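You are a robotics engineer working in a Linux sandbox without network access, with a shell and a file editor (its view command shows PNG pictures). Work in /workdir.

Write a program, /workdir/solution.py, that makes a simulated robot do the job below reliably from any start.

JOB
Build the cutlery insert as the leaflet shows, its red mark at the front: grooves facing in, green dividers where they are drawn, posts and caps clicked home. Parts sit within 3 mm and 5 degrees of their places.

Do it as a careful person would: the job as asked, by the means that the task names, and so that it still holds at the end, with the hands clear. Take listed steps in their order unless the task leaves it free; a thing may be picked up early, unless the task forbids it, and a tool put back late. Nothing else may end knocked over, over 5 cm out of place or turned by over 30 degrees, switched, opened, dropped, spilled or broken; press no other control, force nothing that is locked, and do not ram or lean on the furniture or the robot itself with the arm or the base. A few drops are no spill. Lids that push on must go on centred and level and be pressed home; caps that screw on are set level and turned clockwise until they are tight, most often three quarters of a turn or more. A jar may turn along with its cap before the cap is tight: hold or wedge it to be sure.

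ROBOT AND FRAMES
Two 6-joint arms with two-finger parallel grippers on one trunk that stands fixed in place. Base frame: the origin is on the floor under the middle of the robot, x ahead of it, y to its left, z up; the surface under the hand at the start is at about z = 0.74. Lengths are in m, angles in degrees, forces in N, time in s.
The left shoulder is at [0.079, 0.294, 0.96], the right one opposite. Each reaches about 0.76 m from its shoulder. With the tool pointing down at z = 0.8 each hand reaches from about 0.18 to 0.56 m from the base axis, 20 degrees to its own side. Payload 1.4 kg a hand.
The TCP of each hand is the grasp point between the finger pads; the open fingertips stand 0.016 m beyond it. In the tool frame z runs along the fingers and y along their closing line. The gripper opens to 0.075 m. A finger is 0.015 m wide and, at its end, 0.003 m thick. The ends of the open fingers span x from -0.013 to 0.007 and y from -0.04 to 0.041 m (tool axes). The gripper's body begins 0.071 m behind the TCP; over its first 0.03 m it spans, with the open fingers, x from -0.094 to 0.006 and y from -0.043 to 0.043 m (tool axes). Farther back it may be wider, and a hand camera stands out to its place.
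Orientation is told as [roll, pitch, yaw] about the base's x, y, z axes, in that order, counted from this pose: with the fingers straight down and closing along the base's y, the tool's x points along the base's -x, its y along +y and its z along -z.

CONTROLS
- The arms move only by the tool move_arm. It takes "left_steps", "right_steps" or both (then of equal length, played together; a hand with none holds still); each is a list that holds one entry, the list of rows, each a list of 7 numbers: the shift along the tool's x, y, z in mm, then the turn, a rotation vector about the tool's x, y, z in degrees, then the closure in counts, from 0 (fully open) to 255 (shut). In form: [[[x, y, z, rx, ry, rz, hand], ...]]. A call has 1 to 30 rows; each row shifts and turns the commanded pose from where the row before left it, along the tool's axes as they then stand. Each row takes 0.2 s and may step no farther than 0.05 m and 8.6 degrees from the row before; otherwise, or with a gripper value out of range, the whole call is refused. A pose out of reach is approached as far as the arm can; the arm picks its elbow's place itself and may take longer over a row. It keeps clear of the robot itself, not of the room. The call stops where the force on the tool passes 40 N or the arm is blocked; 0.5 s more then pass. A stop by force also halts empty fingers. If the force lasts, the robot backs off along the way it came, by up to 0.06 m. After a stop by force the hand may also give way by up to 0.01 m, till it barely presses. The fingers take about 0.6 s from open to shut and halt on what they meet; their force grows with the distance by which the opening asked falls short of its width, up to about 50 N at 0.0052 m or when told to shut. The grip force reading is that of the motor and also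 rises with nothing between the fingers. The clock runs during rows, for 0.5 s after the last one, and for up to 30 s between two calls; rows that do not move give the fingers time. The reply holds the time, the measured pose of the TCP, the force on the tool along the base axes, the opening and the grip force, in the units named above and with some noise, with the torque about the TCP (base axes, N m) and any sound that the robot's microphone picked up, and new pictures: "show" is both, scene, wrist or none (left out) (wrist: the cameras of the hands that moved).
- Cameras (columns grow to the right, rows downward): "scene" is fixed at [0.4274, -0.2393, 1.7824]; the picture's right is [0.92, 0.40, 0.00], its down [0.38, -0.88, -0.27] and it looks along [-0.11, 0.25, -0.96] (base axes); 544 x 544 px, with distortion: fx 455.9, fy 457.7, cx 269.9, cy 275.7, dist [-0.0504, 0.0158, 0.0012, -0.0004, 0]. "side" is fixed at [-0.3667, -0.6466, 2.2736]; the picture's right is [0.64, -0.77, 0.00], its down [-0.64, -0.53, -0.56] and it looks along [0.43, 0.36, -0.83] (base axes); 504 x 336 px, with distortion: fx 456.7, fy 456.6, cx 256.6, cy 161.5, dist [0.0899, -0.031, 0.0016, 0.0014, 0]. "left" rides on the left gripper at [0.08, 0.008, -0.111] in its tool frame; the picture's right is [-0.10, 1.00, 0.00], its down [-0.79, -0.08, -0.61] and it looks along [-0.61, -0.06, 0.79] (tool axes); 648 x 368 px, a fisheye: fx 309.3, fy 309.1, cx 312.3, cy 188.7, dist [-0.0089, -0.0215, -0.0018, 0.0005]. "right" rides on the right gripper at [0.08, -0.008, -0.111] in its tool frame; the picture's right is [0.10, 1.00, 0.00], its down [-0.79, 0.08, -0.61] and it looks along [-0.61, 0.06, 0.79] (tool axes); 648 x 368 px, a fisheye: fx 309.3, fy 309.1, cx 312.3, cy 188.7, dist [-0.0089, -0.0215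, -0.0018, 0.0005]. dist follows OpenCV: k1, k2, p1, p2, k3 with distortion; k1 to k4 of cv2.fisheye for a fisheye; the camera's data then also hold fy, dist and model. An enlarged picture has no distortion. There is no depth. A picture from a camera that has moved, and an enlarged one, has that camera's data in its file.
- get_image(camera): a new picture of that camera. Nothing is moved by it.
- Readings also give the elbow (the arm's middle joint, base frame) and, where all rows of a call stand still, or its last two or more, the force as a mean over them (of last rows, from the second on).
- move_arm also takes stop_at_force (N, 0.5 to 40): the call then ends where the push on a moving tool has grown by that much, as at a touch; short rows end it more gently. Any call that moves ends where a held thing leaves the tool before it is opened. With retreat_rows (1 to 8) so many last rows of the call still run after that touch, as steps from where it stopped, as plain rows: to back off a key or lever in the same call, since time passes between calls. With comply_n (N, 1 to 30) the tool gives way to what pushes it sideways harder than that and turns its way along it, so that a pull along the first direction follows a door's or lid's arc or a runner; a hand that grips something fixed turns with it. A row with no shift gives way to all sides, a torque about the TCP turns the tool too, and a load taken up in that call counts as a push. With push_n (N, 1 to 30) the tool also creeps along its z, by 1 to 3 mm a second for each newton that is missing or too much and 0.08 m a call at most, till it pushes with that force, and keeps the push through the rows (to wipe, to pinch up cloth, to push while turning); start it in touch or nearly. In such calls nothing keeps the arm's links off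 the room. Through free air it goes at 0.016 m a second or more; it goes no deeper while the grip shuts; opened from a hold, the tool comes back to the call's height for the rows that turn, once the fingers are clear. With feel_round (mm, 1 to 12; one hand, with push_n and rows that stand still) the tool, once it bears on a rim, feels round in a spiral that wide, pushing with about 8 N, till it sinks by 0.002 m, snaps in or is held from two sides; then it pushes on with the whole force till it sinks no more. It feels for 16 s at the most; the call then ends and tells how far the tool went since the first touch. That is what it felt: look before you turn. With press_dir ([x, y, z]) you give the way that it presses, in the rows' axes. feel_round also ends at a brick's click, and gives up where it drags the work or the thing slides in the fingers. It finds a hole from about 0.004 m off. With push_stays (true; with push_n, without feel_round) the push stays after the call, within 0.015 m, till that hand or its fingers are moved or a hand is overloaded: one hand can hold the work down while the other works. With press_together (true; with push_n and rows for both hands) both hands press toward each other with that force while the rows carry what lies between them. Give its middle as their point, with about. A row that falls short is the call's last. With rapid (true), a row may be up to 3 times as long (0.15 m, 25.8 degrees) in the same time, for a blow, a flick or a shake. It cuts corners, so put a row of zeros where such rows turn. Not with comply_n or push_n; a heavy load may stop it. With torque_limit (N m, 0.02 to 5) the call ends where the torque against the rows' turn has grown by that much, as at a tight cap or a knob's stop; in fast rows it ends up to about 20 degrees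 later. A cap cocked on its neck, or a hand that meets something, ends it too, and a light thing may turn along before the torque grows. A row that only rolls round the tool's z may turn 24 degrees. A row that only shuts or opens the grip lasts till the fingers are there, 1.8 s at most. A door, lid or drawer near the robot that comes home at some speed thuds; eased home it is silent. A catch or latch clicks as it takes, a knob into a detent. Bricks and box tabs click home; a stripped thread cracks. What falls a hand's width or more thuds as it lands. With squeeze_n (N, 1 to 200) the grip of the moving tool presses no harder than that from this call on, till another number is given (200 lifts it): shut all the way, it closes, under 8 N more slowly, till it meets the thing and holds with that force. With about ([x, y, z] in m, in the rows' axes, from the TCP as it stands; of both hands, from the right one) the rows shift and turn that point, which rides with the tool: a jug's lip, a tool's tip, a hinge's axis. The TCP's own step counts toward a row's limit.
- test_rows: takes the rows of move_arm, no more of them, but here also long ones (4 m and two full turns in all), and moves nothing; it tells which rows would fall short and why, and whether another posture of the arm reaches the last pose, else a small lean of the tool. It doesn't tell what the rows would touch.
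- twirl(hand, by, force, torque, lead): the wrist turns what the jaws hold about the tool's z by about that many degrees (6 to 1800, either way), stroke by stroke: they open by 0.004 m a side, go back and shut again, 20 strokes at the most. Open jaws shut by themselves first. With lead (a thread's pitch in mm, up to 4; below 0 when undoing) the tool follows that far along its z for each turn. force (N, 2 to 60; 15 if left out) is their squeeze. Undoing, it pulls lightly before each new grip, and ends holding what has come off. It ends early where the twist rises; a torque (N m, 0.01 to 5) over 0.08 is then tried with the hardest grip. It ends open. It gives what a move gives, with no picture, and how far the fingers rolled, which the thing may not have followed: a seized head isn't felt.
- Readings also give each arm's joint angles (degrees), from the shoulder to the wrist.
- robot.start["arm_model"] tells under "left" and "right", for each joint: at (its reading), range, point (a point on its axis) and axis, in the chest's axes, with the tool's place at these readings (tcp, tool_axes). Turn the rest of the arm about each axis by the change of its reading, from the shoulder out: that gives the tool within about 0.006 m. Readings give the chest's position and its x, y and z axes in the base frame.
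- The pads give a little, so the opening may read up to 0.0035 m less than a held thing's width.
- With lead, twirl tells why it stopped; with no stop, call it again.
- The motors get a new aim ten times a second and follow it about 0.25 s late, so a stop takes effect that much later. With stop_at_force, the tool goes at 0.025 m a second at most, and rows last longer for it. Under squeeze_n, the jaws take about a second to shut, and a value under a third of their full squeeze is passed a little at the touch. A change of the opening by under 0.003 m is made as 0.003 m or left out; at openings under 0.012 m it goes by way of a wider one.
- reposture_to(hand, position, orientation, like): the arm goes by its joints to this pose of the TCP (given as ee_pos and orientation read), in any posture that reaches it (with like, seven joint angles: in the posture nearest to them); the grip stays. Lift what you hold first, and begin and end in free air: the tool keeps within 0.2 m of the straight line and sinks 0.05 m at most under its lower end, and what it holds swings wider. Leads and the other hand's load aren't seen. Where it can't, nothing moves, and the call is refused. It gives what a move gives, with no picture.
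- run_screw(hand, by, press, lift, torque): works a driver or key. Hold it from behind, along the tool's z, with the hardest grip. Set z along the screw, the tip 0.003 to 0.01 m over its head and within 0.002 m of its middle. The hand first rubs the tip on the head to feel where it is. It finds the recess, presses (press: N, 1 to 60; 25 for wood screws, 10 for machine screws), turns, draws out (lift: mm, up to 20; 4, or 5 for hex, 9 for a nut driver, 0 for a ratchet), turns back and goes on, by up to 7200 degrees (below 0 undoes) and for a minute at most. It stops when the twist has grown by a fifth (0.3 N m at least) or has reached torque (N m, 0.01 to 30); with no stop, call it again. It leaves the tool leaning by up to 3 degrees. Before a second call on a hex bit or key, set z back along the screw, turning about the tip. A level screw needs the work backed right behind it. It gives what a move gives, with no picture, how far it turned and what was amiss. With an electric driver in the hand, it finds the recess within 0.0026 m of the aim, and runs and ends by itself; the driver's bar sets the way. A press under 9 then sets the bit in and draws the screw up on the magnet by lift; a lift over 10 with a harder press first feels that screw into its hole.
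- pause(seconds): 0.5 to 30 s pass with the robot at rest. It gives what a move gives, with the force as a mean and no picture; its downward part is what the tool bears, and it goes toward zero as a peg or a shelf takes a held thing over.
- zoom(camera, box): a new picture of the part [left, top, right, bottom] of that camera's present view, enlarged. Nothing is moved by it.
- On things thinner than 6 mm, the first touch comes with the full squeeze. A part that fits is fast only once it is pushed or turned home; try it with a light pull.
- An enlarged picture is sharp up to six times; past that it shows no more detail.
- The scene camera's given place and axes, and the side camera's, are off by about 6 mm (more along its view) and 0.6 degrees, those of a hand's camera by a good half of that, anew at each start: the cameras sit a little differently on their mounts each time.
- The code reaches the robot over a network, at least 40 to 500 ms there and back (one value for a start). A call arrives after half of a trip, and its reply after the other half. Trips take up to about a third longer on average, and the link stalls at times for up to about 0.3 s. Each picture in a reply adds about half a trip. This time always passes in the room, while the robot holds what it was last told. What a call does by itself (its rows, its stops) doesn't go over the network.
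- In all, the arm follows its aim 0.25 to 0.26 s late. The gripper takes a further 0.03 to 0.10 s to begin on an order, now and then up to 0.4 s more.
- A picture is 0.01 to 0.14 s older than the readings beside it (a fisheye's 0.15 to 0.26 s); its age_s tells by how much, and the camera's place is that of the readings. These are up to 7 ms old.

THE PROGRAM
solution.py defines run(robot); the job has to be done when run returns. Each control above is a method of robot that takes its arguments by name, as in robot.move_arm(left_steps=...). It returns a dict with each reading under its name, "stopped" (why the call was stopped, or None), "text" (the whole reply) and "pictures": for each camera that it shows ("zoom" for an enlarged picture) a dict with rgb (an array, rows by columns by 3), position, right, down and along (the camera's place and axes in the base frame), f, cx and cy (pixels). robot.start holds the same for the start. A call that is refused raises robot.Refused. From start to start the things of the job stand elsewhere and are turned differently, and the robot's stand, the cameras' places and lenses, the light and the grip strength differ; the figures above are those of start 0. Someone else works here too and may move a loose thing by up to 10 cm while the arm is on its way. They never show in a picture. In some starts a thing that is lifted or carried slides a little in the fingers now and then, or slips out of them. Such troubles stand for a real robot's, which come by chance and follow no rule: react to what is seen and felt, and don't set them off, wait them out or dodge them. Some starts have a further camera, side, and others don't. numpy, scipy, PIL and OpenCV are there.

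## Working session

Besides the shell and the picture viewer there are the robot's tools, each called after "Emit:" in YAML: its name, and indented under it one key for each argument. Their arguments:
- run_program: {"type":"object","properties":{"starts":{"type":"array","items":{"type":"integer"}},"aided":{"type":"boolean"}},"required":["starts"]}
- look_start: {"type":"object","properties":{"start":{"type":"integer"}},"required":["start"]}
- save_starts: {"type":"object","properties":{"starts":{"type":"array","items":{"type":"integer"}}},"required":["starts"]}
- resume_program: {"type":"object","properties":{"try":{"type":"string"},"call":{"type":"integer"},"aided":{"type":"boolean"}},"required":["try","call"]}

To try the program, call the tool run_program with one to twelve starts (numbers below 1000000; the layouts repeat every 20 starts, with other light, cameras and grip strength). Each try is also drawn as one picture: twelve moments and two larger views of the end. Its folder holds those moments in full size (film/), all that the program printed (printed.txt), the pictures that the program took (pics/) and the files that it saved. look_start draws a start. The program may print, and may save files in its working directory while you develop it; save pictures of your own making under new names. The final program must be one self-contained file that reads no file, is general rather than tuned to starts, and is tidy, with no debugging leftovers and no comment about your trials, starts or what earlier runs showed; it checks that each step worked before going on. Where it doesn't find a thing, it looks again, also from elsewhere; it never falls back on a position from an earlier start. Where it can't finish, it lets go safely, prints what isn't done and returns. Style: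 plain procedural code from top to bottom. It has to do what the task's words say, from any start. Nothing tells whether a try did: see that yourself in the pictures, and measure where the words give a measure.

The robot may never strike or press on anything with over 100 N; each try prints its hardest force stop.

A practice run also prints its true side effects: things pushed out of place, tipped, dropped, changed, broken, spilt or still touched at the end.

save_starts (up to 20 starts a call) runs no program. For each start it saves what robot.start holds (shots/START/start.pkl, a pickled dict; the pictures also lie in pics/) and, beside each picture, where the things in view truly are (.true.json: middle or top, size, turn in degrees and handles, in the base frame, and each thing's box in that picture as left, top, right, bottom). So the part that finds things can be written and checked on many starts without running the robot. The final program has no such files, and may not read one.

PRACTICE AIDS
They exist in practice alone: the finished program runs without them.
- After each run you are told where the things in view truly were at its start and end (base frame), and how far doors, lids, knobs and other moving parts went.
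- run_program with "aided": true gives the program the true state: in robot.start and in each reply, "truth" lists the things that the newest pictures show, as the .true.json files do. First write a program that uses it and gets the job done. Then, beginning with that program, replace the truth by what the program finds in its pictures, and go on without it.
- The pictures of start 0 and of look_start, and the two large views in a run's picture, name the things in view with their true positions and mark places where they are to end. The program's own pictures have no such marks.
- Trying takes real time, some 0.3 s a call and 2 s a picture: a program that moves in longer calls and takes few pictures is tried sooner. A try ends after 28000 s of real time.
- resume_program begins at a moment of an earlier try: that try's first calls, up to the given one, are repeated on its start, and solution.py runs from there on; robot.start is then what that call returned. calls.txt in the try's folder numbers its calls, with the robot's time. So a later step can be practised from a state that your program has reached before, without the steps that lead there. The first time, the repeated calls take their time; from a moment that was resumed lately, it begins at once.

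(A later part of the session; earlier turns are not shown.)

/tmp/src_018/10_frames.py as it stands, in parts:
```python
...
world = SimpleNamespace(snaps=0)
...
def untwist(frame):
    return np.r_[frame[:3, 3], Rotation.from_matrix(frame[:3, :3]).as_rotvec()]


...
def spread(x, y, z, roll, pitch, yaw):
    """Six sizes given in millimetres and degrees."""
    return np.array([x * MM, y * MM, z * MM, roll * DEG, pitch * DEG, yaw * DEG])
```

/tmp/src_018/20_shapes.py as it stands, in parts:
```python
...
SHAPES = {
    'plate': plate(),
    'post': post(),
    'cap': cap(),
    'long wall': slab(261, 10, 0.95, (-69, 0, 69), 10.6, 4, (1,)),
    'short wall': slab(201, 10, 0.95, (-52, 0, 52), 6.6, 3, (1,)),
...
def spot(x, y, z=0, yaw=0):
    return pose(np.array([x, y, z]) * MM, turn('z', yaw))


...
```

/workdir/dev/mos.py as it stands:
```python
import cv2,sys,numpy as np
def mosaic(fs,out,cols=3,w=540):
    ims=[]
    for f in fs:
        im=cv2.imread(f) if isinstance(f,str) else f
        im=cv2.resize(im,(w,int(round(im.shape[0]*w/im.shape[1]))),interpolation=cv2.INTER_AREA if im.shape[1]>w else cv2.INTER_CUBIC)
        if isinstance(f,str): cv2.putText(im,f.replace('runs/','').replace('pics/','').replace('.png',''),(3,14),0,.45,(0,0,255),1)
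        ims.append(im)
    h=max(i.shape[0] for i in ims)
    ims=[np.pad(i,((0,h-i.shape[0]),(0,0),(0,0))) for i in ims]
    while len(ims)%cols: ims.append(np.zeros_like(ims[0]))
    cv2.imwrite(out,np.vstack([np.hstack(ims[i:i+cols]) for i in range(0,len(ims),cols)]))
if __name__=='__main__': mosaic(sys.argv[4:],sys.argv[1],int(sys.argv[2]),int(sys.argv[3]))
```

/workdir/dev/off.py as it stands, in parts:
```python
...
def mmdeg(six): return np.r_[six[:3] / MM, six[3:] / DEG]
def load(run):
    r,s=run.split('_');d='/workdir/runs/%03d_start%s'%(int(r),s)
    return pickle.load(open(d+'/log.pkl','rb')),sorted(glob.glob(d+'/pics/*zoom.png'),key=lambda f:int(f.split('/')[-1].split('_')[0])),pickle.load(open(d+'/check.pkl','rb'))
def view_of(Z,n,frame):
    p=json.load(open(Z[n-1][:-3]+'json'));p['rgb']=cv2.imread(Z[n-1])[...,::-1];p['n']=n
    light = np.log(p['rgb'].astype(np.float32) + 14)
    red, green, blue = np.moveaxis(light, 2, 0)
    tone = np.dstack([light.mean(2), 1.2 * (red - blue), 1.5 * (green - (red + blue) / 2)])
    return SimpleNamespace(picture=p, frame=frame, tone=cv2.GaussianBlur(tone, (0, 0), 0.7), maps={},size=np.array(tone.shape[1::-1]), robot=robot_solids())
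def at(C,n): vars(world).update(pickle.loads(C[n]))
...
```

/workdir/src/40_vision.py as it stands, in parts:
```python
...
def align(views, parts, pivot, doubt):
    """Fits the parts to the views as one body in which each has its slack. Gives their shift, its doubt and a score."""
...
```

```bash
cd /workdir && cat src/80_handle.py src/85_caps.py src/90_run.py dev/debug.py dev/x4.py
```

```text
# ---------------------------------------------------------------- taking and placing a part

AIMS = 0.9 * MM * np.array([(0, 0), (0, 0), (1, 0), (-1, 0), (0, 1), (0, -1), (1, 1), (-1, -1), (1, -1), (-1, 1),
                            (2, 0), (-2, 0), (0, 2), (0, -2)])


def part_room(part, frame, margin):
    x, y = part.shape.half + margin
    return box_corners(frame, (-x, x), (-y, y), (-margin, part.shape.top + margin))


def both_views(arm, part):
    """The part as the idle hand and this hand see it."""
    return [look(other(arm), part_room(part, raised(part.pose, -0.02), 0.06)), look(arm)]


def fit_part(part, views, guesses):
    """Corrects a part's pose from the views. Each guess is a pose, a pivot and a doubt. Tells whether it was found."""
    fits = [(GOOD_FIT, part.pose)]
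    for part.pose, pivot, doubt in guesses:
        shift, _, score = align(views, [part], pivot, np.diag(doubt ** 2))
        fits.append((score, shift @ part.pose))
        if score > 0.5:
            break
    score, part.pose = max(fits, key=lambda fit: fit[0])
    return score > GOOD_FIT


def check_hold(arm):
    """Measures with both hands' cameras how the part lies in the fingers."""
    part, views = arm.part, both_views(arm, arm.part)
    doubts = spread(1.2, 0.7, 1.2, 1, 1.5, 1), spread(5, 1.5, 5, 3, 8, 3)
    if not fit_part(part, views, [(part.pose, true_tool(arm), doubt) for doubt in doubts]):
        raise Trouble(f'the {part.kind} is not to be seen in the fingers')
    arm.held = inv(true_tool(arm)) @ part.pose


def check_place(arm, part):
    """Measures with this hand's camera where a part stands."""
    doubts = spread(1, 1, 0.3, 0.7, 0.7, 1.5), spread(5, 5, 0.3, 0.7, 0.7, 1.5)
    if not fit_part(part, [look(arm)], [(part.pose, part.pose, doubt) for doubt in doubts]):
        raise Trouble(f'the {part.kind} is not where it was')


def take(part, carry):
    arm = carry.arm
    watch(other(arm))
    set_fingers(arm, opening_for(carry.width))
    travel(arm, joints_for(arm, raised(part.pose @ carry.grip, part.shape.top - carry.grip[2, 3] + 0.03)))
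    check_place(arm, part)
    glide(arm, part.pose @ carry.grip)
    look(arm)
    steer(arm, part.pose @ carry.grip, np.eye(4), np.diag(1 / spread(1, 1, 1.2, 1.5, 1.5, 1.5)))
    set_fingers(arm, 0)
    note('gripped', round(arm.opening / MM, 1), mmdeg(untwist(inv(part.pose @ carry.grip) @ true_tool(arm))))
    if abs(arm.opening / MM - carry.width + 1.5) > 3.5:
        raise Trouble(f'the fingers missed the {part.kind}')
    error = untwist(inv(true_tool(arm)) @ part.pose @ carry.grip)
    arm.part, arm.held = part, twist(error * (1, 0, 1, 0, 1, 0)) @ inv(carry.grip)
    glide(arm, raised(true_tool(arm), 0.028), 0.006)
    check_hold(arm)


def height_over(part, frame):
    """How far the higher end of the part stands above a frame."""
    half = part.shape.half[0]
    return apply(part.pose, [(-half, 0, 0), (half, 0, 0)])[:, 2].max() - frame[2, 3]


def land(arm, mouth, depth):
    """Lines the held part up over the mouth and lowers it by the shoulder alone."""
    half = arm.part.shape.half[0]
    down = point_slopes(arm, arm.held[:3, 3])[:3, 1]
    shear = np.eye(6)
    shear[:2, 2] = -down[:2] / down[2]
    axes = np.kron(np.eye(2), turn('z', -np.arctan2(mouth[1, 0], mouth[0, 0]) / DEG))
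    weights = np.diag(1 / spread(0.55, 0.55, 1.8, 1.2, min(1.2, 0.07 / half), min(1.2, 0.035 / half))) @ axes @ shear
    if arm.part.kind == 'cap':
        weights[5] = 0
    hover = pose(down / down[2] * (4 * MM + half / 100 + 5 * MM * norm(mouth[:2, 2]))) @ mouth
    for _ in range(4):
        if steer(arm, hover, arm.held, weights):
            break
        look(arm)
    note('hover', axes @ shear @ mmdeg(offset(mouth, arm.part.pose)), arm.q.round())
    for extra in (0, 0.003, 0.005):
        follow(arm, [arm.q + np.eye(6)[1] * (mouth[2, 3] - depth - extra - arm.part.pose[2, 3]) / down[2]], False)
        note('landed', round(-height_over(arm.part, mouth) / MM, 1), mmdeg(offset(mouth, arm.part.pose)), world.reply[arm.hand + '_contact_force'])
        if height_over(arm.part, mouth) < -0.6 * depth:
            break


def enter(carry):
    """Brings the held part's lower end into its slots or hole, aiming a little aside if it lands on the rim."""
    arm, depth = carry.arm, min(carry.place.entry * 0.8, 7 * MM)
    for aim in AIMS:
        glide(arm, raised(carry.mouth, 0.007) @ inv(arm.held))
        check_hold(arm)
        land(arm, pose((*aim, 0)) @ carry.mouth, depth)
        check_hold(arm)
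        note('seen in', round(-height_over(arm.part, carry.mouth) / MM, 1), mmdeg(offset(carry.mouth, arm.part.pose)))
        if height_over(arm.part, carry.mouth) < -0.36 * depth:
            return
        glide(arm, raised(true_tool(arm), 0.016), 0.006, False)
        check_hold(arm)
    raise Trouble(f'the {arm.part.kind} does not go in')


def lead_for_push(arm, point, slant=0):
    """By how much each joint has to be led for a point of the tool to push down with a newton, and a little ahead."""
    force = np.r_[slant * true_tool(arm)[:2, 2], -1]
    return force @ point_slopes(arm, point)[:3] / DEG / STIFFNESS


def press(arm, point, forces):
    """Gives short pushes with a point of the tool, each harder than the last. Tells whether something snapped home."""
    start, lead, snaps = arm.q, lead_for_push(arm, point, 0.3), world.snaps
    for force in forces:
        rows = rows_needed(untwist(inv(links(arm.hand, start)[6]) @ links(arm.hand, start + lead * force)[6]) * 1.05)
        ramp = [start + lead * f for f in np.linspace(0, force, max(rows, 4) + 1)]
        with suppress(Trouble):  # a far push may count as a blocked arm, which ends it as well
            send(arm, ramp[1:] + ramp[::-1])
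        note('pressed', force, rows, world.snaps > snaps, world.reply[arm.hand + '_contact_force'], (arm.q - start).round(1))
        if world.snaps > snaps:
            break
    return world.snaps > snaps


def right_up(carry):
    """Stands a leaning part up in the mouths of its slots between loosening fingers, so that it slides in."""
    arm, tool = carry.arm, true_tool(carry.arm)
    close_up(arm.part); part = arm.part
    arm.part = None
    near = -np.sign(tool[0, 1])
    tip = apply(tool, np.array([-1, near * carry.width / 2, 16]) * MM)
    push = carry.end[0, 3] - carry.width / 2 * MM + 1.5 * MM - tip[0]

    def step(share, tilt):
        opening = max(carry.width, 10) + 13 * share
        return opening, pose(tip + (push * share, 0, 0), turn('y', -tilt * share) @ tool[:3, :3]) @ pose(
            np.array([1, -near * opening / 2, -16]) * MM)

    tilt = min(range(0, 21, 2), key=lambda tilt: strain(arm, step(1, tilt)[1]) + tilt / 2)
    for share in (0.25, 0.5, 0.75, 1):
        opening, goal = step(share, tilt)
        set_fingers(arm, opening)
        glide(arm, goal, 0.003, False)
        note('right_up', tilt, round(push / MM), mmdeg(offset(goal, true_tool(arm))), arm.q.round())
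        close_up(part)
    steer(arm, goal, np.eye(4), np.diag(1 / spread(1, 3, 3, 3, 3, 3)))


def put(part, carry):
    arm, place = carry.arm, carry.place
    travel(arm, joints_for(arm, raised(carry.mouth, 0.02) @ inv(arm.held)))
    check_hold(arm)
    if not place.entry:
        glide(arm, raised(carry.end, 0.004) @ inv(arm.held))
        look(arm)
        steer(arm, raised(carry.end, 0.004), arm.held, np.diag(1 / spread(2, 2, 2, 0.7, 0.7, 4)))
        glide(arm, raised(carry.end, -0.001) @ inv(arm.held), 0.005, False)
    else:
        enter(carry)
        if carry.lean:
            right_up(carry)
        elif part.kind not in CLICKING:
            glide(arm, raised(carry.release, -0.002) @ inv(arm.held), 0.005, False)
        elif place.final:
            part.clicked = press(arm, arm.held[:3, 3], (20, 26, 32))
    note('seated', mmdeg(offset(carry.end, part.pose)), world.reply[arm.hand + '_contact_force'])
    arm.part = None
    set_fingers(arm, opening_for(carry.width))
    tool = true_tool(arm)
    glide(arm, raised(tool, max(part.pose[2, 3] + part.shape.top + 0.03 - tool[2, 3], 0.005)))
    check_put(arm, part, carry.end)


def check_put(arm, part, end):
    """Measures where a part has come to rest."""
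    last, part.pose = part.pose, end
    close, wide = spread(1, 1, 2, 1, 1, 1), spread(3, 3, 12, 6, 5, 3)
    if not fit_part(part, both_views(arm, part), [(end, end, close), (last, last, close * 2), (end, end, wide), (last, last, wide)]):
        raise Trouble(f'the {part.kind} is not where it was put')
    note('put', part.kind, mmdeg(offset(part.pose, end)))


def move(part, carry):
    checkpoint()
    note('carry', part.kind, carry.arm.hand, round(carry.cost, 1), 'lean', carry.lean, 'w', carry.width, 'grip', carry.grip[:3, 3] / MM, Rotation.from_matrix(carry.grip[:3, :3] @ DOWN).as_euler('ZYX', True), 'to', carry.end[:2, 3] / MM)
    take(part, carry)
    put(part, carry)


# ---------------------------------------------------------------- working with the shut fingertips

def touch(part, way=(0, 0, 0)):
    """Brings the shut fingertips of the handiest arm down on the part's top, or behind its far rim to draw it some way.

    Gives that arm and the point of its tool that touches.
    """
    options, top = [], apply(part.pose, (0, 0, part.shape.top))
    for arm, yaw, tilt, roll, beyond in product(world.arms.values(), (0, -15, 15), range(2, 58, 5), (0, -90, 90),
                                                (22, 19, 17) if any(way) else (0,)):
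        ahead = top - shoulder(arm)
        heading = np.arctan2(ahead[1], ahead[0]) / DEG + yaw
        tip = np.array([-1 if roll else 6, np.sign(roll) * 3, 16]) * MM
        tool = tool_frame(top + turn('z', heading)[:, 0] * beyond * MM, heading, tilt)
        tool = tool @ pose(rotation=turn('z', -roll)) @ pose(-tip)
        tools = pose([(0, 0, 0.02), (0, 0, -beyond * MM / 6), np.add(way, (0, 0, -beyond * MM / 6))]) @ tool
        cost = strain(arm, tools).max() + (tilt / 30) ** 2 + abs(yaw) / 30 + abs(roll) / 90 - beyond / 2
        if turn('z', heading)[:, 0] @ way <= -0.5 * norm(way):
            options.append((cost, arm, tip, tools))
    for cost, arm, tip, tools in sorted(options, key=lambda option: option[0]):
        if cost < np.inf and clearance(raised(tools, 0.003), hand_dots(0), part).min() > 1.5 * MM:
            break
    else:
        raise Trouble(f'no fingertip reaches the {part.kind}')
    note('touch', part.kind, arm.hand, round(cost, 1), joints_for(arm, tools[1]).round(), (apply(tools[1], tip) - top) / MM)
    watch(other(arm))
    set_fingers(arm, 0)
    travel(arm, joints_for(arm, tools[0]))
    check_place(arm, part)
    shift = pose(apply(part.pose, (0, 0, part.shape.top)) - top)
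    hover = raised(shift @ tools[0], -0.016)
    glide(arm, hover)
    look(arm)
    steer(arm, hover, np.eye(4), np.diag(1 / spread(1, 1, 2, 3, 3, 3)))
    glide(arm, raised(shift @ tools[1], -0.002), 0.004, False)
    return arm, tip


def drag(cap, goal):
    """Draws a cap over the board with the fingertips on its far rim."""
    checkpoint()
    way = (goal[:3, 3] - cap.pose[:3, 3]) * (1, 1, 0)
    arm, tip = touch(cap, way)
    start = true_tool(arm)
    close_up(cap)
    push = 1.5 * lead_for_push(arm, tip)
    shares = np.linspace(0, 1, int(norm(way) / 0.005) + 2)
    follow(arm, [joints_for(arm, pose(way * share) @ start) + push for share in shares], False)
    moved = apply(true_tool(arm), tip) - apply(start, tip)
    note('dragged', way / MM, moved / MM, world.reply[arm.hand + '_contact_force'])
    close_up(cap)
    glide(arm, raised(true_tool(arm), 0.025), 0.006, False)
    guesses = [pose(moved * (share, share, 0)) @ cap.pose for share in (1, 0.7, 0.4, 0)]
    if not fit_part(cap, both_views(arm, cap), [(guess, guess, spread(5, 5, 0.1, 0.1, 0.1, 0.1)) for guess in guesses]):
        raise Trouble('the cap is not where it was drawn')
    note('cap at', cap.pose[:3, 3] / MM)


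# ---------------------------------------------------------------- the caps and the leaflet

def flat_picture(view, frame, x, y):
    """What the view shows on a grid in a frame's xy plane."""
    pixels = to_pixels(view.picture, apply(inv(view.frame) @ frame, np.stack([x, y, 0 * x], -1))).astype(np.float32)
    return cv2.remap(view.tone, pixels[..., 0], pixels[..., 1], cv2.INTER_LINEAR)


def dark_discs(view):
    """Places where the view shows a dark spot of a cap's size on lighter ground, the clearest first."""
    x, y = np.mgrid[-290:220:2, -420:420:2] * MM
    light = flat_picture(view, pose((0, 0, 0.008)), x, y)[..., 0]
    outer, inner = ([np.roll(light, tuple(step), (0, 1)) for step in np.round(circle(r)).astype(int)] for r in (9.5, 5.5))
    contrast = cv2.blur(np.sort(np.subtract(outer, inner), axis=0)[3], (3, 3))
    peaks = (contrast == cv2.dilate(contrast, np.ones((13, 13)))) & (contrast > 0.22)
    note('discs', np.c_[x[peaks] / MM, y[peaks] / MM, contrast[peaks]].round(2).tolist())
    return np.c_[x[peaks], y[peaks], 0 * x[peaks]][np.argsort(-contrast[peaks])]


def find_caps():
    view = enlarge('scene', world.scene, box_corners(np.eye(4), (0.06, 0.24), (-0.26, 0.26), (0,)))
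    fits = []
    for at in dark_discs(view):
        cap = new_part('cap', pose(at))
        if clearance(raised(cap.pose, 0.002)[None], np.zeros((1, 3)), None)[0] > 0:
            shift, _, score = align([view], [cap], cap.pose, np.diag(spread(3, 3, 0.3, 0.1, 0.1, 0.1) ** 2))
            cap.pose = shift @ cap.pose
            fits.append((score, cap))
    note('caps', [(round(s, 2), (c.pose[:2, 3] / MM).round()) for s, c in fits])
    world.parts += [cap for score, cap in sorted(fits, key=lambda fit: -fit[0])[:4] if score > 0.5]


ANY_TURN = range(0, 360, 15)
PARKING = [place_for(spot(*at), 0, ANY_TURN, False) for at in [(-190, y, -12) for y in (-180, -110, -40, 40, 110, 180)]
           + [(140, y, 0) for y in (-275, -205, 205, 270)]]


def shoulder_distance(frame):
    return min(norm((frame[:3, 3] - shoulder(arm))[:2]) for arm in world.arms.values())


def gather_caps():
    """Parks those caps nearer to the robot that no hand could take once the walls stand."""
    for _ in range(16):
        far = [part for part in world.parts if part.kind == 'cap' and shoulder_distance(part.pose) > 0.575]
        if not far:
            return
        cap = min(far, key=lambda cap: shoulder_distance(cap.pose))
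        spots = [place for place in PARKING if shoulder_distance(place.frame) < 0.56 and is_free(place, cap)]
        carries = [carry for place in spots for carry in [best_carry(cap, cap.pose, place)] if carry]
        if carries:
            move(cap, min(carries, key=lambda carry: carry.cost + norm(carry.end[:3, 3] - cap.pose[:3, 3])))
            continue
        options = []
        for goal in [spot(146, y) for y in range(-160, 161, 20)]:
            costs = [carry.cost for place in spots[::2] for carry in [best_carry(cap, goal, place)] if carry]
            options += [(min(costs) + norm(goal[:3, 3] - cap.pose[:3, 3]) / 0.012, goal)] if costs else []
        drag(cap, min(options, key=lambda option: option[0])[1])


def read_leaflet(view):
    """The places of the green dividers in the leaflet's drawing from above, or None if the view doesn't show them."""
    scale, step = 0.281, 0.5
    x, y = np.mgrid[-20:110:step, -210:-55:step] * MM
    picture = flat_picture(view, LEAFLET, x, y)
    u, v = np.mgrid[-130:130:step / scale, -160:160:step / scale]
    walls = (abs(u) < 113) & (abs(v) < 143) & ((abs(u) > 103) | (abs(v) > 133))
    posts = np.hypot(abs(u) - 108, abs(v) - 138) < 14
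    pales = (abs(u) < 103) & (abs(v) < 80) & (abs((v + 34.5) % 69 - 34.5) < 5)
    drawing = cv2.GaussianBlur(-np.maximum(walls | posts, 0.5 * pales).astype(np.float32), (0, 0), 1)
    _, likeness, _, (column, row) = cv2.minMaxLoc(cv2.matchTemplate(picture[..., 0], drawing, cv2.TM_CCOEFF_NORMED))
    light, _, green = np.moveaxis(picture[row:row + u.shape[0], column:column + u.shape[1]], 2, 0)
    ink, slots = green - light, list(product((52, 0, -52), (103.5, 34.5, -34.5, -103.5)))
    marks = np.array([np.median(ink[(abs(u - a) < 3) & (abs(v - b) < 20)]) - np.median(ink[(abs(abs(u - a) - 22) < 6) & (abs(v - b) < 20)])
                      for a, b in slots])
    order = np.argsort(-marks)
    note('leaflet', round(likeness, 2), marks)
    if likeness > 0.5 and marks[order[4]] > 0.15 and marks[order[5]] < 0.4 * marks[order[4]]:
        return [slots[i] for i in sorted(order[:5])]
    return None


# ---------------------------------------------------------------- the job

def seat(part, end):
    """Presses a part home with the fingertips if it stands proud or has not clicked."""
    for _ in range(3):
        if height_over(part, end) < 1.3 * MM and (part.clicked or part.kind not in CLICKING):
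            return
        arm, tip = touch(part)
        part.clicked = press(arm, tip, (24, 31, 37) if part.kind in CLICKING else (7,))
        glide(arm, raised(true_tool(arm), 0.025), 0.006, False)
        check_put(arm, part, end)
    raise Trouble(f'the {part.kind} does not go home')


def fit_in(kind, place, stations=()):
    if any(part.done and norm(part.pose[:3, 3] - place.frame[:3, 3]) < 0.01 for part in world.parts): return
    for _ in range(4):
        part, carry = best_route([part for part in world.parts if part.kind == kind and not part.done], place, stations)
        move(part, carry)
        if carry.place is place:
            seat(part, carry.end)
            part.done, part.slack = True, np.minimum(part.slack, spread(0.8, 0.8, 0.4, 0.7, 0.7, 1)) * 0.4
            return


def build(greens):
    corners, quarters, either = ((108, -138), (108, 138), (-108, -138), (-108, 138)), (0, 90, 180, 270), (0, 180)
    holes = [place_for(spot(x, y, 10), 9, quarters, False) for x, y in corners[2:]]
    on_plate = [place_for(spot(x, y, 10, yaw), 0, final=False)
                for x, y, yaw in product((-65, -45, -25, 0), (-35, 0, 35), range(-135, 136, 15))]
    grooves = [place_for(spot(0, -69, 10), 50, either, False)]
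    near_grooves = [place_for(spot(-52, y, 10, 90), 50, either, False) for y in (-103.5, -34.5, 34.5)]
    leans = range(0, 25, 4)
    for x, y in corners:
        fit_in('post', place_for(spot(x, y, 10), 9, quarters), holes * (x > 0))
    fit_in('long wall', place_for(spot(108, 0, 10, 90), 50, leans=leans), on_plate)
    fit_in('long wall', place_for(spot(-108, 0, 10, -90), 50), on_plate)
    fit_in('short wall', place_for(spot(0, -138, 10, 0), 50), on_plate)
    fit_in('short wall', place_for(spot(0, 138, 10, 180), 50), on_plate)
    for y in (69, 0, -69):
        fit_in('pale divider', place_for(spot(0, y, 10), 50, either), grooves * (y > -69))
    for x, y in greens:
        fit_in('green divider', place_for(spot(x, y, 10, 90), 50, either, leans=leans), near_grooves)
    for x, y in corners:
        fit_in('cap', place_for(spot(x, y, 60.7), 6.5, ANY_TURN))


# ---- development only
import pickle, time
np.set_printoptions(precision=2, suppress=True, linewidth=170)
LOG = []
class Spy:
    def __init__(self, robot):
        self.r = robot; self.start = robot.start; self.Refused = robot.Refused; self.n = 0; self.z = 0
    def __getattr__(self, name):
        def f(**k):
            r = getattr(self.r, name)(**k); self.n += 1
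            if name == 'zoom': self.z += 1; r['pictures']['zoom']['n'] = self.z
            else:
                LOG.append(dict(k='call', n=self.n, name=name, args={a: b for a, b in k.items() if not a.endswith('steps')}, text=r['text'], stopped=r['stopped'], truth=r.get('truth')))
            return r
        return f
def note(*a):
    LOG.append(dict(k='note', n=world.robot.n, text=' '.join(str(x) for x in a)))
def keep(k, **e): LOG.append(dict(k=k, n=world.robot.n, **e))
def mmdeg(six): return np.r_[six[:3] / MM, six[3:] / DEG]
_align = align
def align(views, parts, pivot, doubt):
    t = time.process_time(); shift, cov, score = _align(views, parts, pivot, doubt)
    keep('fit', what=parts[0].kind if len(parts) == 1 else 'kit', score=score, six=mmdeg(untwist(inv(pivot) @ shift @ pivot)), sd=mmdeg(np.sqrt(np.diag(cov))), prior=mmdeg(np.sqrt(np.diag(doubt))), t=time.process_time() - t,
         views=[(v.picture.get('n'), to_pixels(v.picture, apply(inv(v.frame) @ shift, visible_edges(v, parts, shift)[0])).astype(np.float16), v.frame) for v in views], pose=shift @ parts[0].pose)
    return shift, cov, score
def dump():
    pickle.dump(LOG, open('log.pkl', 'wb')); pickle.dump(CHECK, open('check.pkl', 'wb'))
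def kit_truth(robot):
    t = [t for t in robot.start['truth'] if t['name'] == 'pale long divider']; g = [t for t in robot.start['truth'] if t['name'] == 'green cross divider']
    return np.array([t[0]['centre'][0], g[0]['centre'][1] + .212, .752])
def close_up(part):
    arm = [a for a in world.arms.values() if a.part is part] or [min(world.arms.values(), key=lambda a: norm(true_tool(a)[:3, 3] - part.pose[:3, 3]))]
    o = other(arm[0]); enlarge(o.hand, true_camera(o), part_room(part, raised(part.pose, -.015), .015), 30); note('close-up', world.robot.z)
CHECK = {}
def checkpoint():
    d = {k: v for k, v in vars(world).items() if k not in ('robot', 'reply')}
    d['cameras'] = {k: dict(p, rgb=np.zeros(p['rgb'].shape[:2] + (0,))) for k, p in world.cameras.items()}
    CHECK[world.robot.n] = pickle.dumps(d); note('checkpoint', world.robot.n, 'calls+zooms')
def restore(robot, blob):
    import base64
    vars(world).update(pickle.loads(base64.b64decode(blob))); world.robot = Spy(robot); world.reply = robot.start
def run(robot):
    try:
        if BLOB: restore(robot, BLOB)
        else:
            start_up(Spy(robot))
            find_caps()
            drawing = apply(LEAFLET, list(product((-0.02, 0.11), (-0.21, -0.055), (0,))))
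            greens = [read_leaflet(enlarge('scene', world.scene, drawing))]
            for arm in world.arms.values():
                watch(arm); measure_fingertips(arm); watch(arm)
            for arm in world.arms.values():
                greens.append(read_leaflet(enlarge(arm.hand, true_camera(arm), drawing)))
            note(greens)
        gather_caps()
        build(((52, 103.5), (52, -34.5), (0, 34.5), (-52, 103.5), (-52, -103.5)))
    except Trouble as t:
        note('TROUBLE', t); print(t)
        enlarge('scene', world.scene, box_corners(np.eye(4), (-0.3, 0.24), (-0.42, 0.42), (0,)))
        [world.robot.get_image(camera=c) for c in SIDE]
    finally:
        dump()
```

View /workdir/start0/pics/000_scene.png

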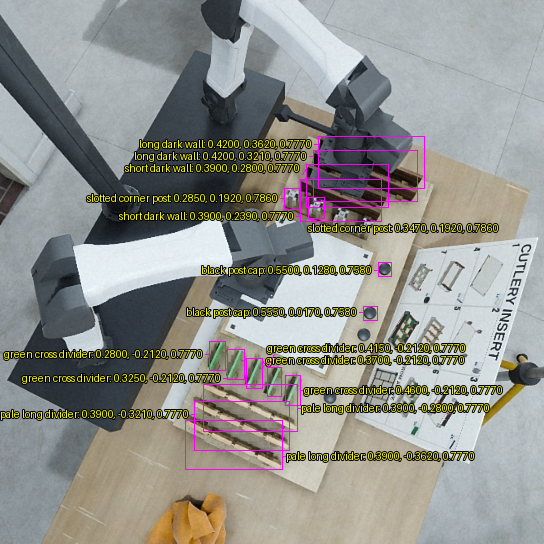

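```bash
cd /workdir && cat dev/show.py dev/st.py dev/off.py dev/sub.py dev/build.sh; python3 dev/show.py 18_22 -k note,fit | tail -32 | cut -c1-200
```

```text
"""python3 dev/show.py RUN [from [to]] [-k kinds] : print the log;  python3 dev/show.py RUN -p i j k .. : overlays of log entries (fit) ; -z n.. raw zooms"""
import sys,pickle,glob,cv2,numpy as np;sys.path.insert(0,'dev')
from mos import mosaic
np.set_printoptions(precision=2,suppress=True,linewidth=190)
d='runs/%03d_start%s'%(int(sys.argv[1].split('_')[0]),sys.argv[1].split('_')[1]);L=pickle.load(open(d+'/log.pkl','rb'));a=sys.argv[2:]
Z=sorted(glob.glob(d+'/pics/*zoom.png'),key=lambda f:int(f.split('/')[-1].split('_')[0]))
def pic(n): return cv2.imread(Z[n-1])
def bright(im): return (255*(im/255.)**.7).astype(np.uint8)
def label(im,t): cv2.putText(im,t,(4,22),0,im.shape[1]/1100+.2,(0,255,255),2);return im
if a[:1]==['-p'] or a[:1]==['-z']:
    ims=[];o=[x for x in a[1:] if x[0]=='w'];W=int(o[0][1:]) if o else 600
    for i in [int(x) for x in a[1:] if x[0]!='w']:
        if a[0]=='-z': ims.append(label(bright(pic(i)),str(i)));continue
        e=L[i]
        for n,u,_ in e['views']:
            im=bright(cv2.resize(pic(n),None,fx=2,fy=2,interpolation=cv2.INTER_CUBIC))
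            for p,q in (u.astype(float)+.5)*2-.5: cv2.line(im,tuple(int(v*16) for v in p*.75+q*.25),tuple(int(v*16) for v in p*.25+q*.75),(0,0,255),1 if W>800 else 2,cv2.LINE_AA,4)
            ims.append(label(im,f"{i} n{n} {e['what']} {e['score']:.2f}"))
    mosaic(ims,'v/a.png',min(len(ims),1800//W),W)
else:
    kinds=a[a.index('-k')+1].split(',') if '-k' in a else('note','fit','call');r=[int(x) for x in a if x.isdigit()]+[None,None]
    for i,e in enumerate(L):
        if e['k'] not in kinds or e['n']<(r[0] or 0) or e['n']>(r[1] or 1e9): continue
        if e['k']=='note': print('n%d'%e['n'],e['text'])
        elif e['k']=='fit': print('n%d'%e['n'],f"[{i}] {e['what']} {e['score']:.2f}",e['six'],'sd',e['sd'],[(v[0],len(v[1])) for v in e['views']])
        elif e['k']=='call':
            x=[l for l in e['text'].split('\n') if not l.startswith(('stops so','left_','right_','time','chest','left joints','right joints'))]
            if x or e['stopped']: print('n%d'%e['n'],e['name'],e['stopped'],x)
        else: print('n%d'%e['n'],{k:v for k,v in e.items() if k not in 'kn'})
"""summary of runs: python3 dev/st.py 18 [-v]"""
import sys,pickle,glob,re,numpy as np
np.set_printoptions(precision=1,suppress=True,linewidth=190)
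for d in sorted(glob.glob('runs/%03d_start*'%int(sys.argv[1]))):
    try: L=pickle.load(open(d+'/log.pkl','rb'))
    except Exception: print(d,'no log');continue
    out=[];what='';tries=0;press=[];steers=[];held=False;calls=[e for e in L if e['k']=='call']
    for i,e in enumerate(L):
        if e['k']=='note':
            t=e['text']
            if t.startswith('carry'): what=' '.join(t.split(' grip')[0].split()[1:]).replace('lean 0 ','')+' to'+t.split(' to')[1].replace(' ','');tries=0
            if t.startswith('gripped'): held=True
            if t.startswith('seated'):
                held=False
                if tries>1: out.append(f"n{e['n']} {what}: {tries} landings")
            if t.startswith('seen in'): tries+=1
            if t.startswith('pressed') and 'True' in t: press.append(what[0]+t.split()[1])
            if t.startswith(('TROUBLE','touch','cap at','travel','!')): out.append(f"n{e['n']} {t[:110]}")
        if e['k']=='fit' and held and e['what']!='kit' and e['score']>.25 and (abs(e['six'][:3]).max()>3.5 or abs(e['six'][3:]).max()>4): out.append(f"n{e['n']} [{i}] {what}: shift {e['six']} {e['score']:.2f}")
        if e['k']=='fit' and e['score']<.33: out.append(f"n{e['n']} [{i}] weak {e['what']} {e['score']:.2f}")
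        if e['k']=='call' and (e['stopped'] or 'heard' in e['text'] and 'snap' not in e['text']): out.append(f"n{e['n']} {what}: {e['stopped']} {re.findall('heard.*',e['text'])}"[:150])
    print(d[5:],'calls',calls[-1]['n'],'nudges',sum(e['k']=='steer' for e in L),' '.join(press))
    for o in out[:int(sys.argv[2]) if len(sys.argv)>2 else 12]: print('    ',o)
"""offline views from saved zooms"""
from plan import *
import json
np.set_printoptions(precision=2,suppress=True,linewidth=170)
def note(*a): print(*a)
def mmdeg(six): return np.r_[six[:3] / MM, six[3:] / DEG]
def load(run):
    r,s=run.split('_');d='/workdir/runs/%03d_start%s'%(int(r),s)
    return pickle.load(open(d+'/log.pkl','rb')),sorted(glob.glob(d+'/pics/*zoom.png'),key=lambda f:int(f.split('/')[-1].split('_')[0])),pickle.load(open(d+'/check.pkl','rb'))
def view_of(Z,n,frame):
    p=json.load(open(Z[n-1][:-3]+'json'));p['rgb']=cv2.imread(Z[n-1])[...,::-1];p['n']=n
    light = np.log(p['rgb'].astype(np.float32) + 14)
    red, green, blue = np.moveaxis(light, 2, 0)
    tone = np.dstack([light.mean(2), 1.2 * (red - blue), 1.5 * (green - (red + blue) / 2)])
    return SimpleNamespace(picture=p, frame=frame, tone=cv2.GaussianBlur(tone, (0, 0), 0.7), maps={},size=np.array(tone.shape[1::-1]), robot=robot_solids())
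def at(C,n): vars(world).update(pickle.loads(C[n]))
import plan;plan.note=note;plan.mmdeg=mmdeg
def sub(f,a,b):
    import glob
    f=glob.glob('/workdir/src/%s*'%f)[0] if f[0].isdigit() else '/workdir/'+f
    s=open(f).read();assert s.count(a)==1,(f,s.count(a),a);open(f,'w').write(s.replace(a,b))
#!/bin/bash
# build.sh EXPERIMENT [RUN_START CALL] : dev build, optionally with the world of a checkpoint
cd /workdir; cat src/*.py dev/debug.py dev/$1.py > solution.py
python3 - $2 $3 >> solution.py <<'P'
import sys,pickle,base64
if len(sys.argv)>1:
    r,s=sys.argv[1].split('_');print('BLOB =',repr(base64.b64encode(pickle.load(open('runs/%03d_start%s/check.pkl'%(int(r),s),'rb'))[int(sys.argv[2])]).decode()))
else: print('BLOB = None')
P
python3 -c "import solution" && echo built
n313 touch long wall left 0.0 [44. 35. 92. 47. 90. -2.] [0. 0. 0.]
n314 [531] kit 0.56 [-0.13 -0.07  0.37  0.02 -0.07 -0.08] sd [0.37 0.35 0.23 0.04 0.04 0.05] [(141, 891)]
n317 [534] kit 0.60 [-2.86 -3.11 -0.55 -0.18  0.35 -0.23] sd [0.4  0.54 0.3  0.11 0.08 0.05] [(142, 558)]
n317 [535] long wall 0.72 [-0.22  1.17 -0.59 -0.04  0.38 -0.21] sd [0.16 0.09 0.22 0.09 0.21 0.08] [(142, 260)]
n319 [537] kit 0.60 [-0.97 -1.1   0.3  -0.35  0.3  -0.03] sd [0.36 0.49 0.28 0.11 0.07 0.05] [(143, 527)]
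n322 pressed 7 1 False [-0.7, -0.2, 0.7] [ 0.  -0.1 -0.   0.   0.1 -0. ]
n324 [545] kit 0.56 [ 0.72  0.21 -0.3   0.01  0.01  0.02] sd [0.34 0.37 0.22 0.03 0.03 0.05] [(144, 711)]
n325 [546] kit 0.61 [-0.43  0.11 -1.34 -0.06 -0.08 -0.01] sd [0.37 0.48 0.28 0.1  0.07 0.05] [(145, 611)]
n325 [547] long wall 0.56 [-1.05  0.38  3.84 -0.16  0.36 -0.21] sd [0.13 0.09 0.18 0.09 0.15 0.05] [(144, 166), (145, 264)]
n325 put long wall [ 0.38  1.05  3.84  0.36  0.16 -0.21]
n325 touch long wall left 0.0 [44. 34. 93. 47. 90. -2.] [0. 0. 0.]
n326 [550] kit 0.55 [-0.26 -0.    0.21  0.01 -0.01 -0.09] sd [0.37 0.35 0.23 0.04 0.04 0.05] [(146, 884)]
n329 [553] kit 0.60 [-0.08 -0.62  0.37 -0.22  0.03  0.  ] sd [0.34 0.44 0.26 0.09 0.06 0.05] [(147, 607)]
n329 [554] long wall 0.71 [ 0.11  0.28 -0.61 -0.19 -0.15 -0.01] sd [0.17 0.09 0.23 0.09 0.24 0.09] [(147, 263)]
n331 [556] kit 0.57 [-0.66 -1.35  0.88 -0.26  0.   -0.09] sd [0.36 0.47 0.29 0.1  0.07 0.05] [(148, 506)]
n336 pressed 7 1 False [1.9, -3.1, 0.0] [ 0.   0.1  0.1 -0.4 -0.2  0. ]
n338 [568] kit 0.57 [-0.29 -0.29  0.26 -0.03  0.   -0.04] sd [0.34 0.37 0.22 0.03 0.03 0.05] [(149, 703)]
n339 [569] kit 0.63 [-0.27 -0.33 -1.38  0.04  0.11 -0.04] sd [0.37 0.48 0.28 0.1  0.07 0.05] [(150, 618)]
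n339 [570] long wall 0.46 [-0.91 -1.14 10.32  1.18  1.48  0.26] sd [0.14 0.09 0.18 0.09 0.15 0.05] [(149, 168), (150, 270)]
n339 [571] long wall 0.51 [ 0.3  -2.09  8.11  1.7   0.91  0.34] sd [0.15 0.09 0.2  0.09 0.18 0.06] [(149, 149), (150, 271)]
n339 put long wall [-1.39  0.62 11.36  1.12 -1.35  0.11]
n339 touch long wall left 0.0 [45. 33. 92. 49. 90. -2.] [ 0. -0.  0.]
n340 [574] kit 0.56 [-0.13  0.01  0.06  0.02  0.01  0.  ] sd [0.37 0.35 0.24 0.04 0.04 0.05] [(151, 892)]
n343 [577] kit 0.52 [-1.18 -1.56  0.15 -0.12 -0.08 -0.05] sd [0.36 0.47 0.28 0.09 0.07 0.05] [(152, 599)]
n343 [578] long wall 0.57 [-0.35 -0.17 -0.86 -0.93 -0.92 -0.43] sd [0.16 0.09 0.24 0.1  0.21 0.07] [(152, 265)]
n345 [580] kit 0.53 [-0.71 -1.54  1.77 -0.52  0.07 -0.09] sd [0.37 0.49 0.29 0.1  0.07 0.05] [(153, 542)]
n349 pressed 7 1 False [1.8, -1.8, -1.1] [-0.1  0.8  0.3 -0.6 -0.1  0. ]
n351 [590] kit 0.55 [ 0.68  0.24 -0.51  0.02  0.04  0.04] sd [0.34 0.37 0.22 0.03 0.03 0.05] [(154, 688)]
n352 [591] kit 0.62 [-0.43 -0.1  -1.66  0.06  0.13 -0.01] sd [0.39 0.51 0.29 0.11 0.07 0.05] [(155, 581)]
n352 [592] long wall 0.58 [-1.3  -0.25  6.57  0.22  0.97  0.06] sd [0.15 0.09 0.2  0.09 0.17 0.06] [(154, 142), (155, 263)]
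n352 put long wall [-0.25  1.3   6.57  0.97 -0.22  0.06]
n352 TROUBLE the long wall does not go home
```

```bash
cd /workdir && python3 dev/show.py 18_22 -p 547 592 w900
```

```text
(no output)
```

View /workdir/v/a.png

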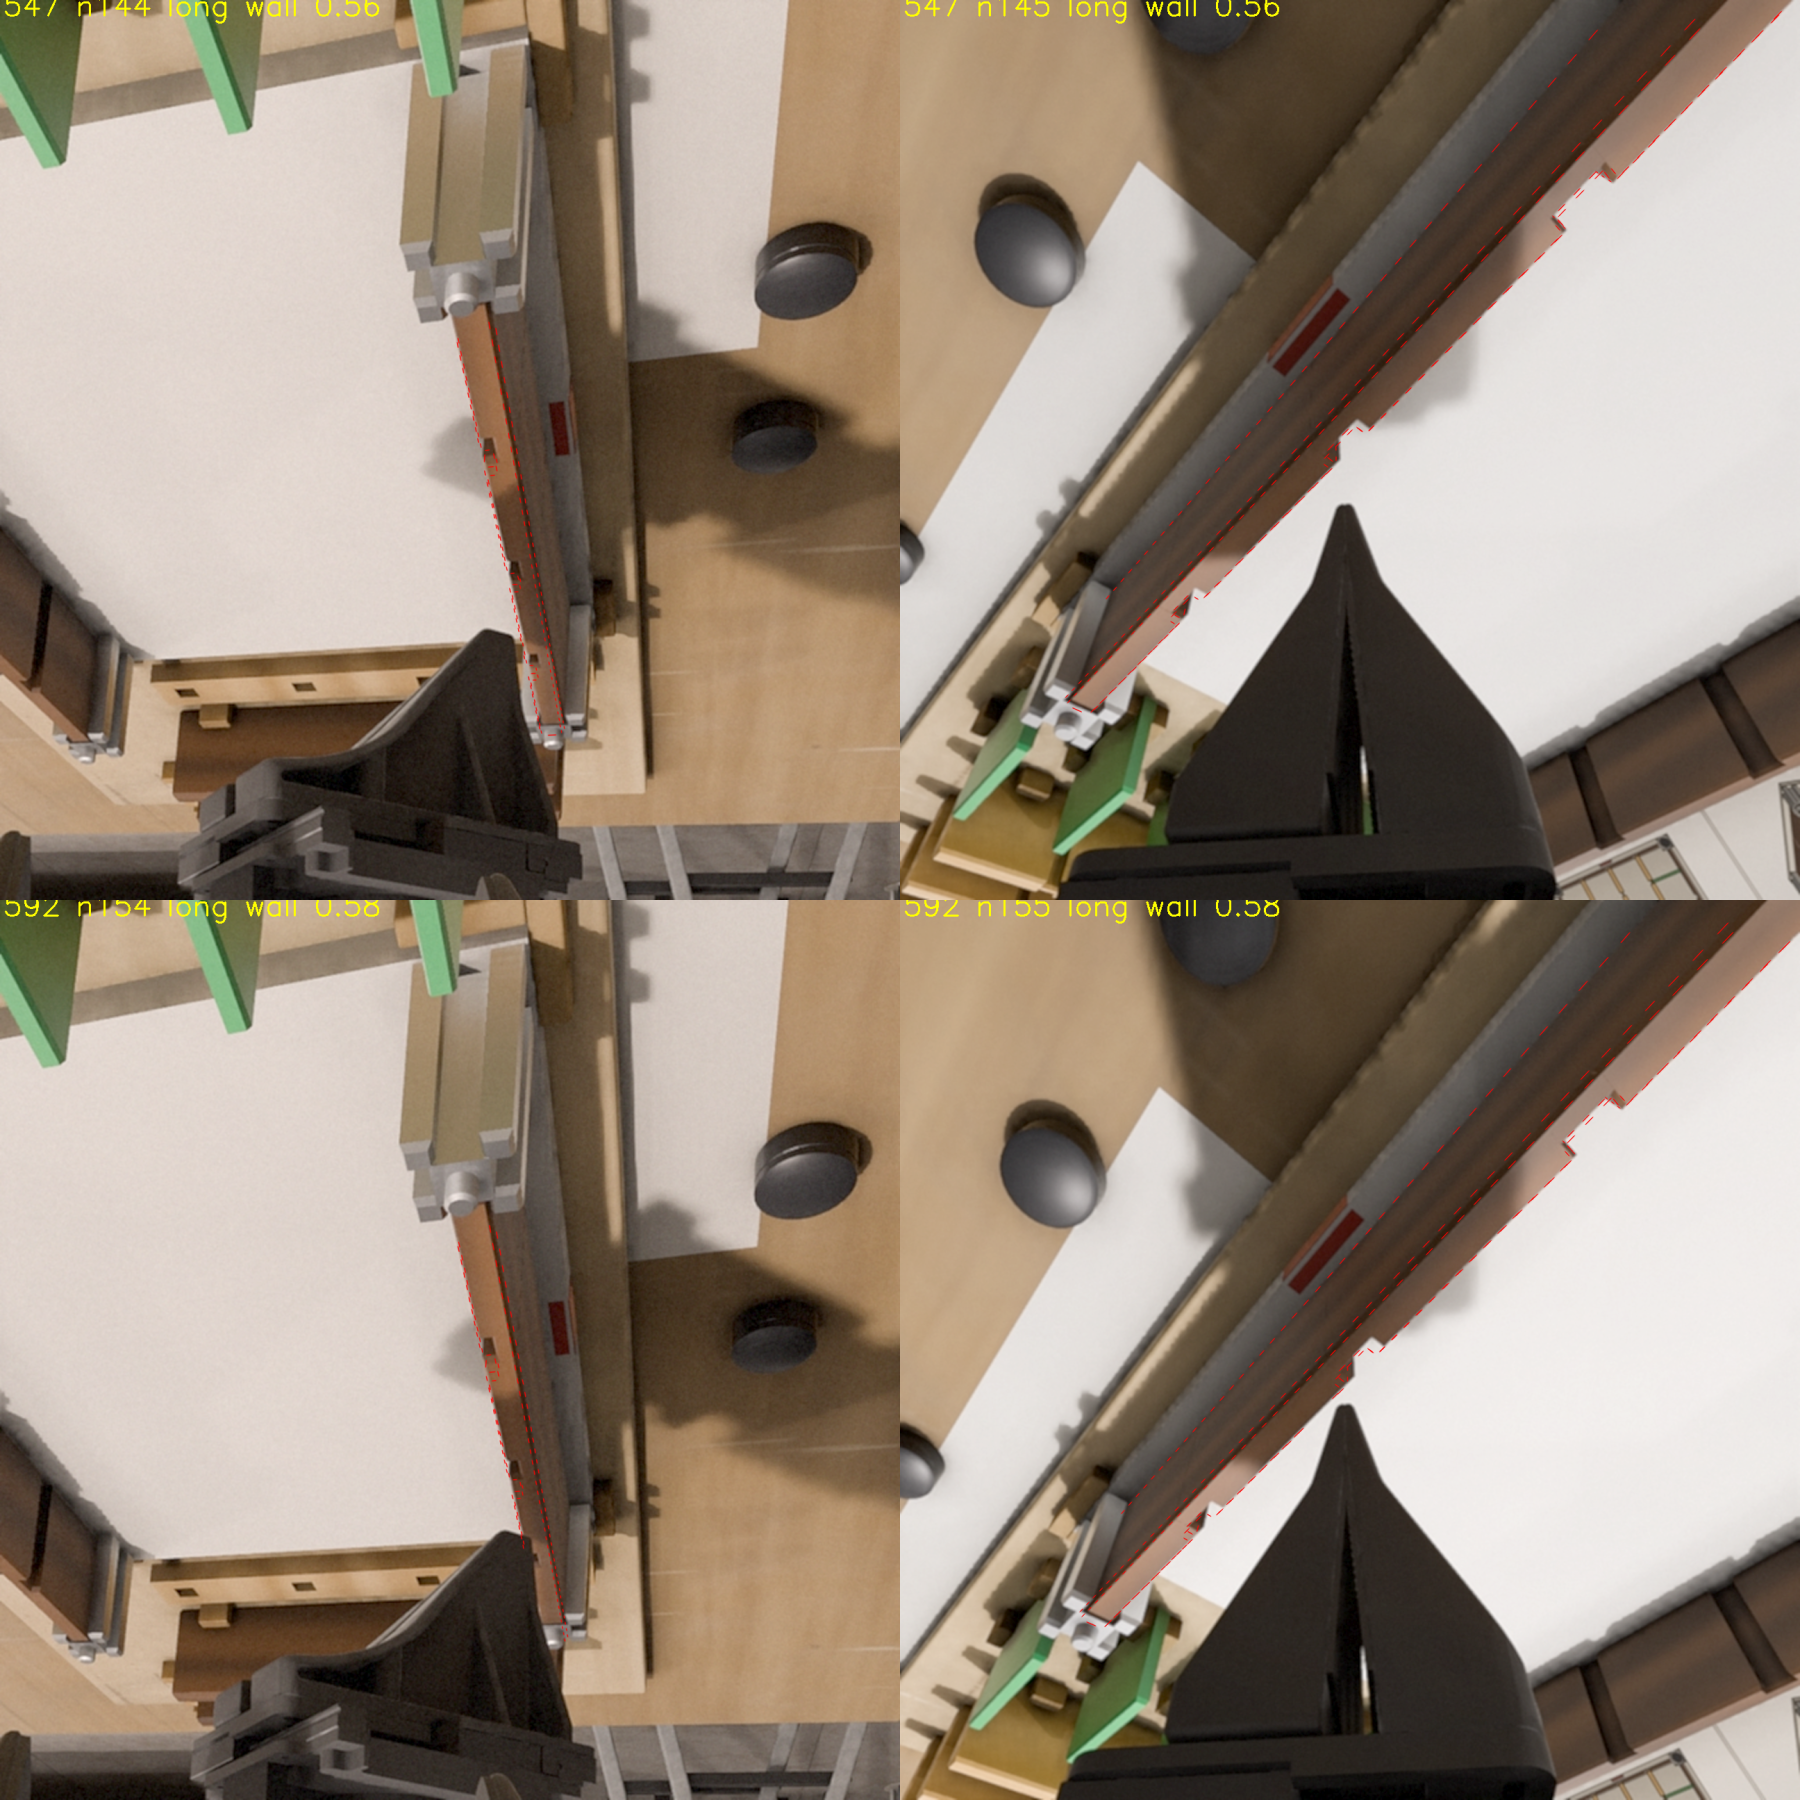

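```bash
cd /workdir && cat > dev/t5.py <<'E'
from off import *
import plan
for run in ('18_22','18_25'):
    L,Z,C=load(run); at(C,max(C))
    idx=[i for i,e in enumerate(L) if e['k']=='fit' and e['what']=='long wall' and len(e['views'])==2 and L[i-1]['k']=='fit' and L[i-1]['what']=='kit'][-4:]
    part=[p for p in world.parts if p.kind=='long wall' and not p.done][0]; end=spot(-108,0,10,-90)
    for i in idx:
        views=[view_of(Z,n,f) for n,_,f in L[i]['views']]
        for v in views: v.robot=v.robot[:0]
        for lower in (0,1):
            sh=SimpleNamespace(**vars(SHAPES['long wall']))
            if lower:
                e=sh.edges; m=(abs(e[:,:,2]-.0478)<1e-6).all(1); x=e[m].copy(); x[:,:,2]=.0022; sh.edges=np.r_[e,x]
            part.shape=sh; out=[]
            for d in (spread(.3,.3,.3,.2,.1,.1),spread(.4,.4,2,.3,.6,.1),spread(1,1,2,1,1,1)):
                part.pose=end; s,_,sc=align(views,[part],end,np.diag(d**2)); out.append('%.2f %s'%(sc,mmdeg(untwist(inv(end)@s@end))[:3].round(1)))
            print(run,i,lower,' | '.join(out))
E
cd dev && python3 t5.py; cd ..; python3 - <<'E'
import pickle,glob,numpy as np,collections
S=collections.defaultdict(list)
for d in glob.glob('runs/018_*'):
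    L=pickle.load(open(d+'/log.pkl','rb'))
    for i,e in enumerate(L):
        if e['k']=='fit' and not(L[i-1]['k']=='fit' and L[i-1]['what']==e['what']!='kit'): S[e['what'],len(e['views'])].append(e['score'])
for k in sorted(S): print(k,len(S[k]),np.percentile(S[k],[0,1,5,25,50,95]).round(2))
E
```

```text
18_22 528 0 0.62 [-0.9  0.   1.3] | 0.62 [-1. -0.  2.] | 0.63 [-1.2 -0.1  2. ]
18_22 528 1 0.58 [-0.9 -0.1  1.4] | 0.60 [-1.  -0.2  2.1] | 0.60 [-1.1 -0.4  2. ]
18_22 547 0 0.50 [-0.9  1.2  0.7] | 0.55 [-0.9  0.3  4.1] | 0.56 [-1.1  0.4  3.8]
18_22 547 1 0.50 [-0.9  1.2  1.1] | 0.55 [-0.9  0.5  4.1] | 0.57 [-1.2  0.5  3.9]
18_22 570 0 0.38 [-0.9  1.3  0.2] | 0.45 [-0.4 -0.6  7.7] | 0.46 [-0.5 -1.3 11.1]
18_22 570 1 0.39 [-0.9  1.5  0.2] | 0.44 [-0.6 -0.9  9.5] | 0.44 [-0.7 -0.8  9.4]
18_22 592 0 0.48 [-0.9  1.3  0.7] | 0.55 [-1.1 -0.1  5.8] | 0.55 [-1.4  0.1  5.4]
18_22 592 1 0.48 [-0.9  1.3  0.9] | 0.54 [-1.1  0.1  6. ] | 0.55 [-1.9  0.2  5.6]
18_25 467 0 0.58 [0.3 0.1 1. ] | 0.59 [-0.   0.1  1.8] | 0.59 [0.  0.1 1.9]
18_25 467 1 0.57 [-0.3  0.2  1.5] | 0.60 [-0.4  0.2  2. ] | 0.59 [-0.5  0.2  2. ]
18_25 486 0 0.51 [0.3 1.3 0.3] | 0.56 [0.4 0.2 4.6] | 0.56 [0.5 0.2 4.5]
18_25 486 1 0.51 [0.3 1.3 0.4] | 0.57 [0.4 0.2 5. ] | 0.57 [0.7 0.2 5.2]
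18_25 503 0 0.52 [0.4 1.4 0.2] | 0.57 [0.5 0.2 4.7] | 0.57 [0.6 0.3 4.3]
18_25 503 1 0.52 [0.4 1.5 0.2] | 0.58 [0.4 0.3 5. ] | 0.58 [0.7 0.3 5.1]
18_25 520 0 0.51 [0.3 1.4 0.3] | 0.56 [0.4 0.2 4.7] | 0.57 [0.5 0.2 4.8]
18_25 520 1 0.50 [0.3 1.5 0.3] | 0.56 [0.4 0.2 5.3] | 0.56 [0.5 0.3 5.1]
('cap', 1) 66 [0.   0.11 0.59 0.67 0.75 0.87]
('cap', 2) 216 [0.44 0.47 0.53 0.61 0.66 0.75]
('green divider', 1) 33 [0.56 0.56 0.58 0.59 0.61 0.72]
('green divider', 2) 163 [0.47 0.54 0.57 0.64 0.67 0.73]
('kit', 1) 2754 [0.   0.   0.51 0.59 0.63 0.75]
('long wall', 1) 26 [0.56 0.56 0.58 0.64 0.7  0.74]
('long wall', 2) 136 [0.43 0.47 0.55 0.59 0.63 0.68]
('pale divider', 1) 18 [0.61 0.61 0.61 0.66 0.68 0.74]
('pale divider', 2) 90 [0.58 0.59 0.61 0.65 0.67 0.71]
('post', 1) 40 [0.6  0.61 0.66 0.72 0.73 0.8 ]
('post', 2) 194 [0.54 0.57 0.61 0.65 0.68 0.73]
('short wall', 1) 19 [0.62 0.62 0.62 0.65 0.71 0.75]
('short wall', 2) 81 [0.53 0.54 0.56 0.61 0.64 0.71]
```

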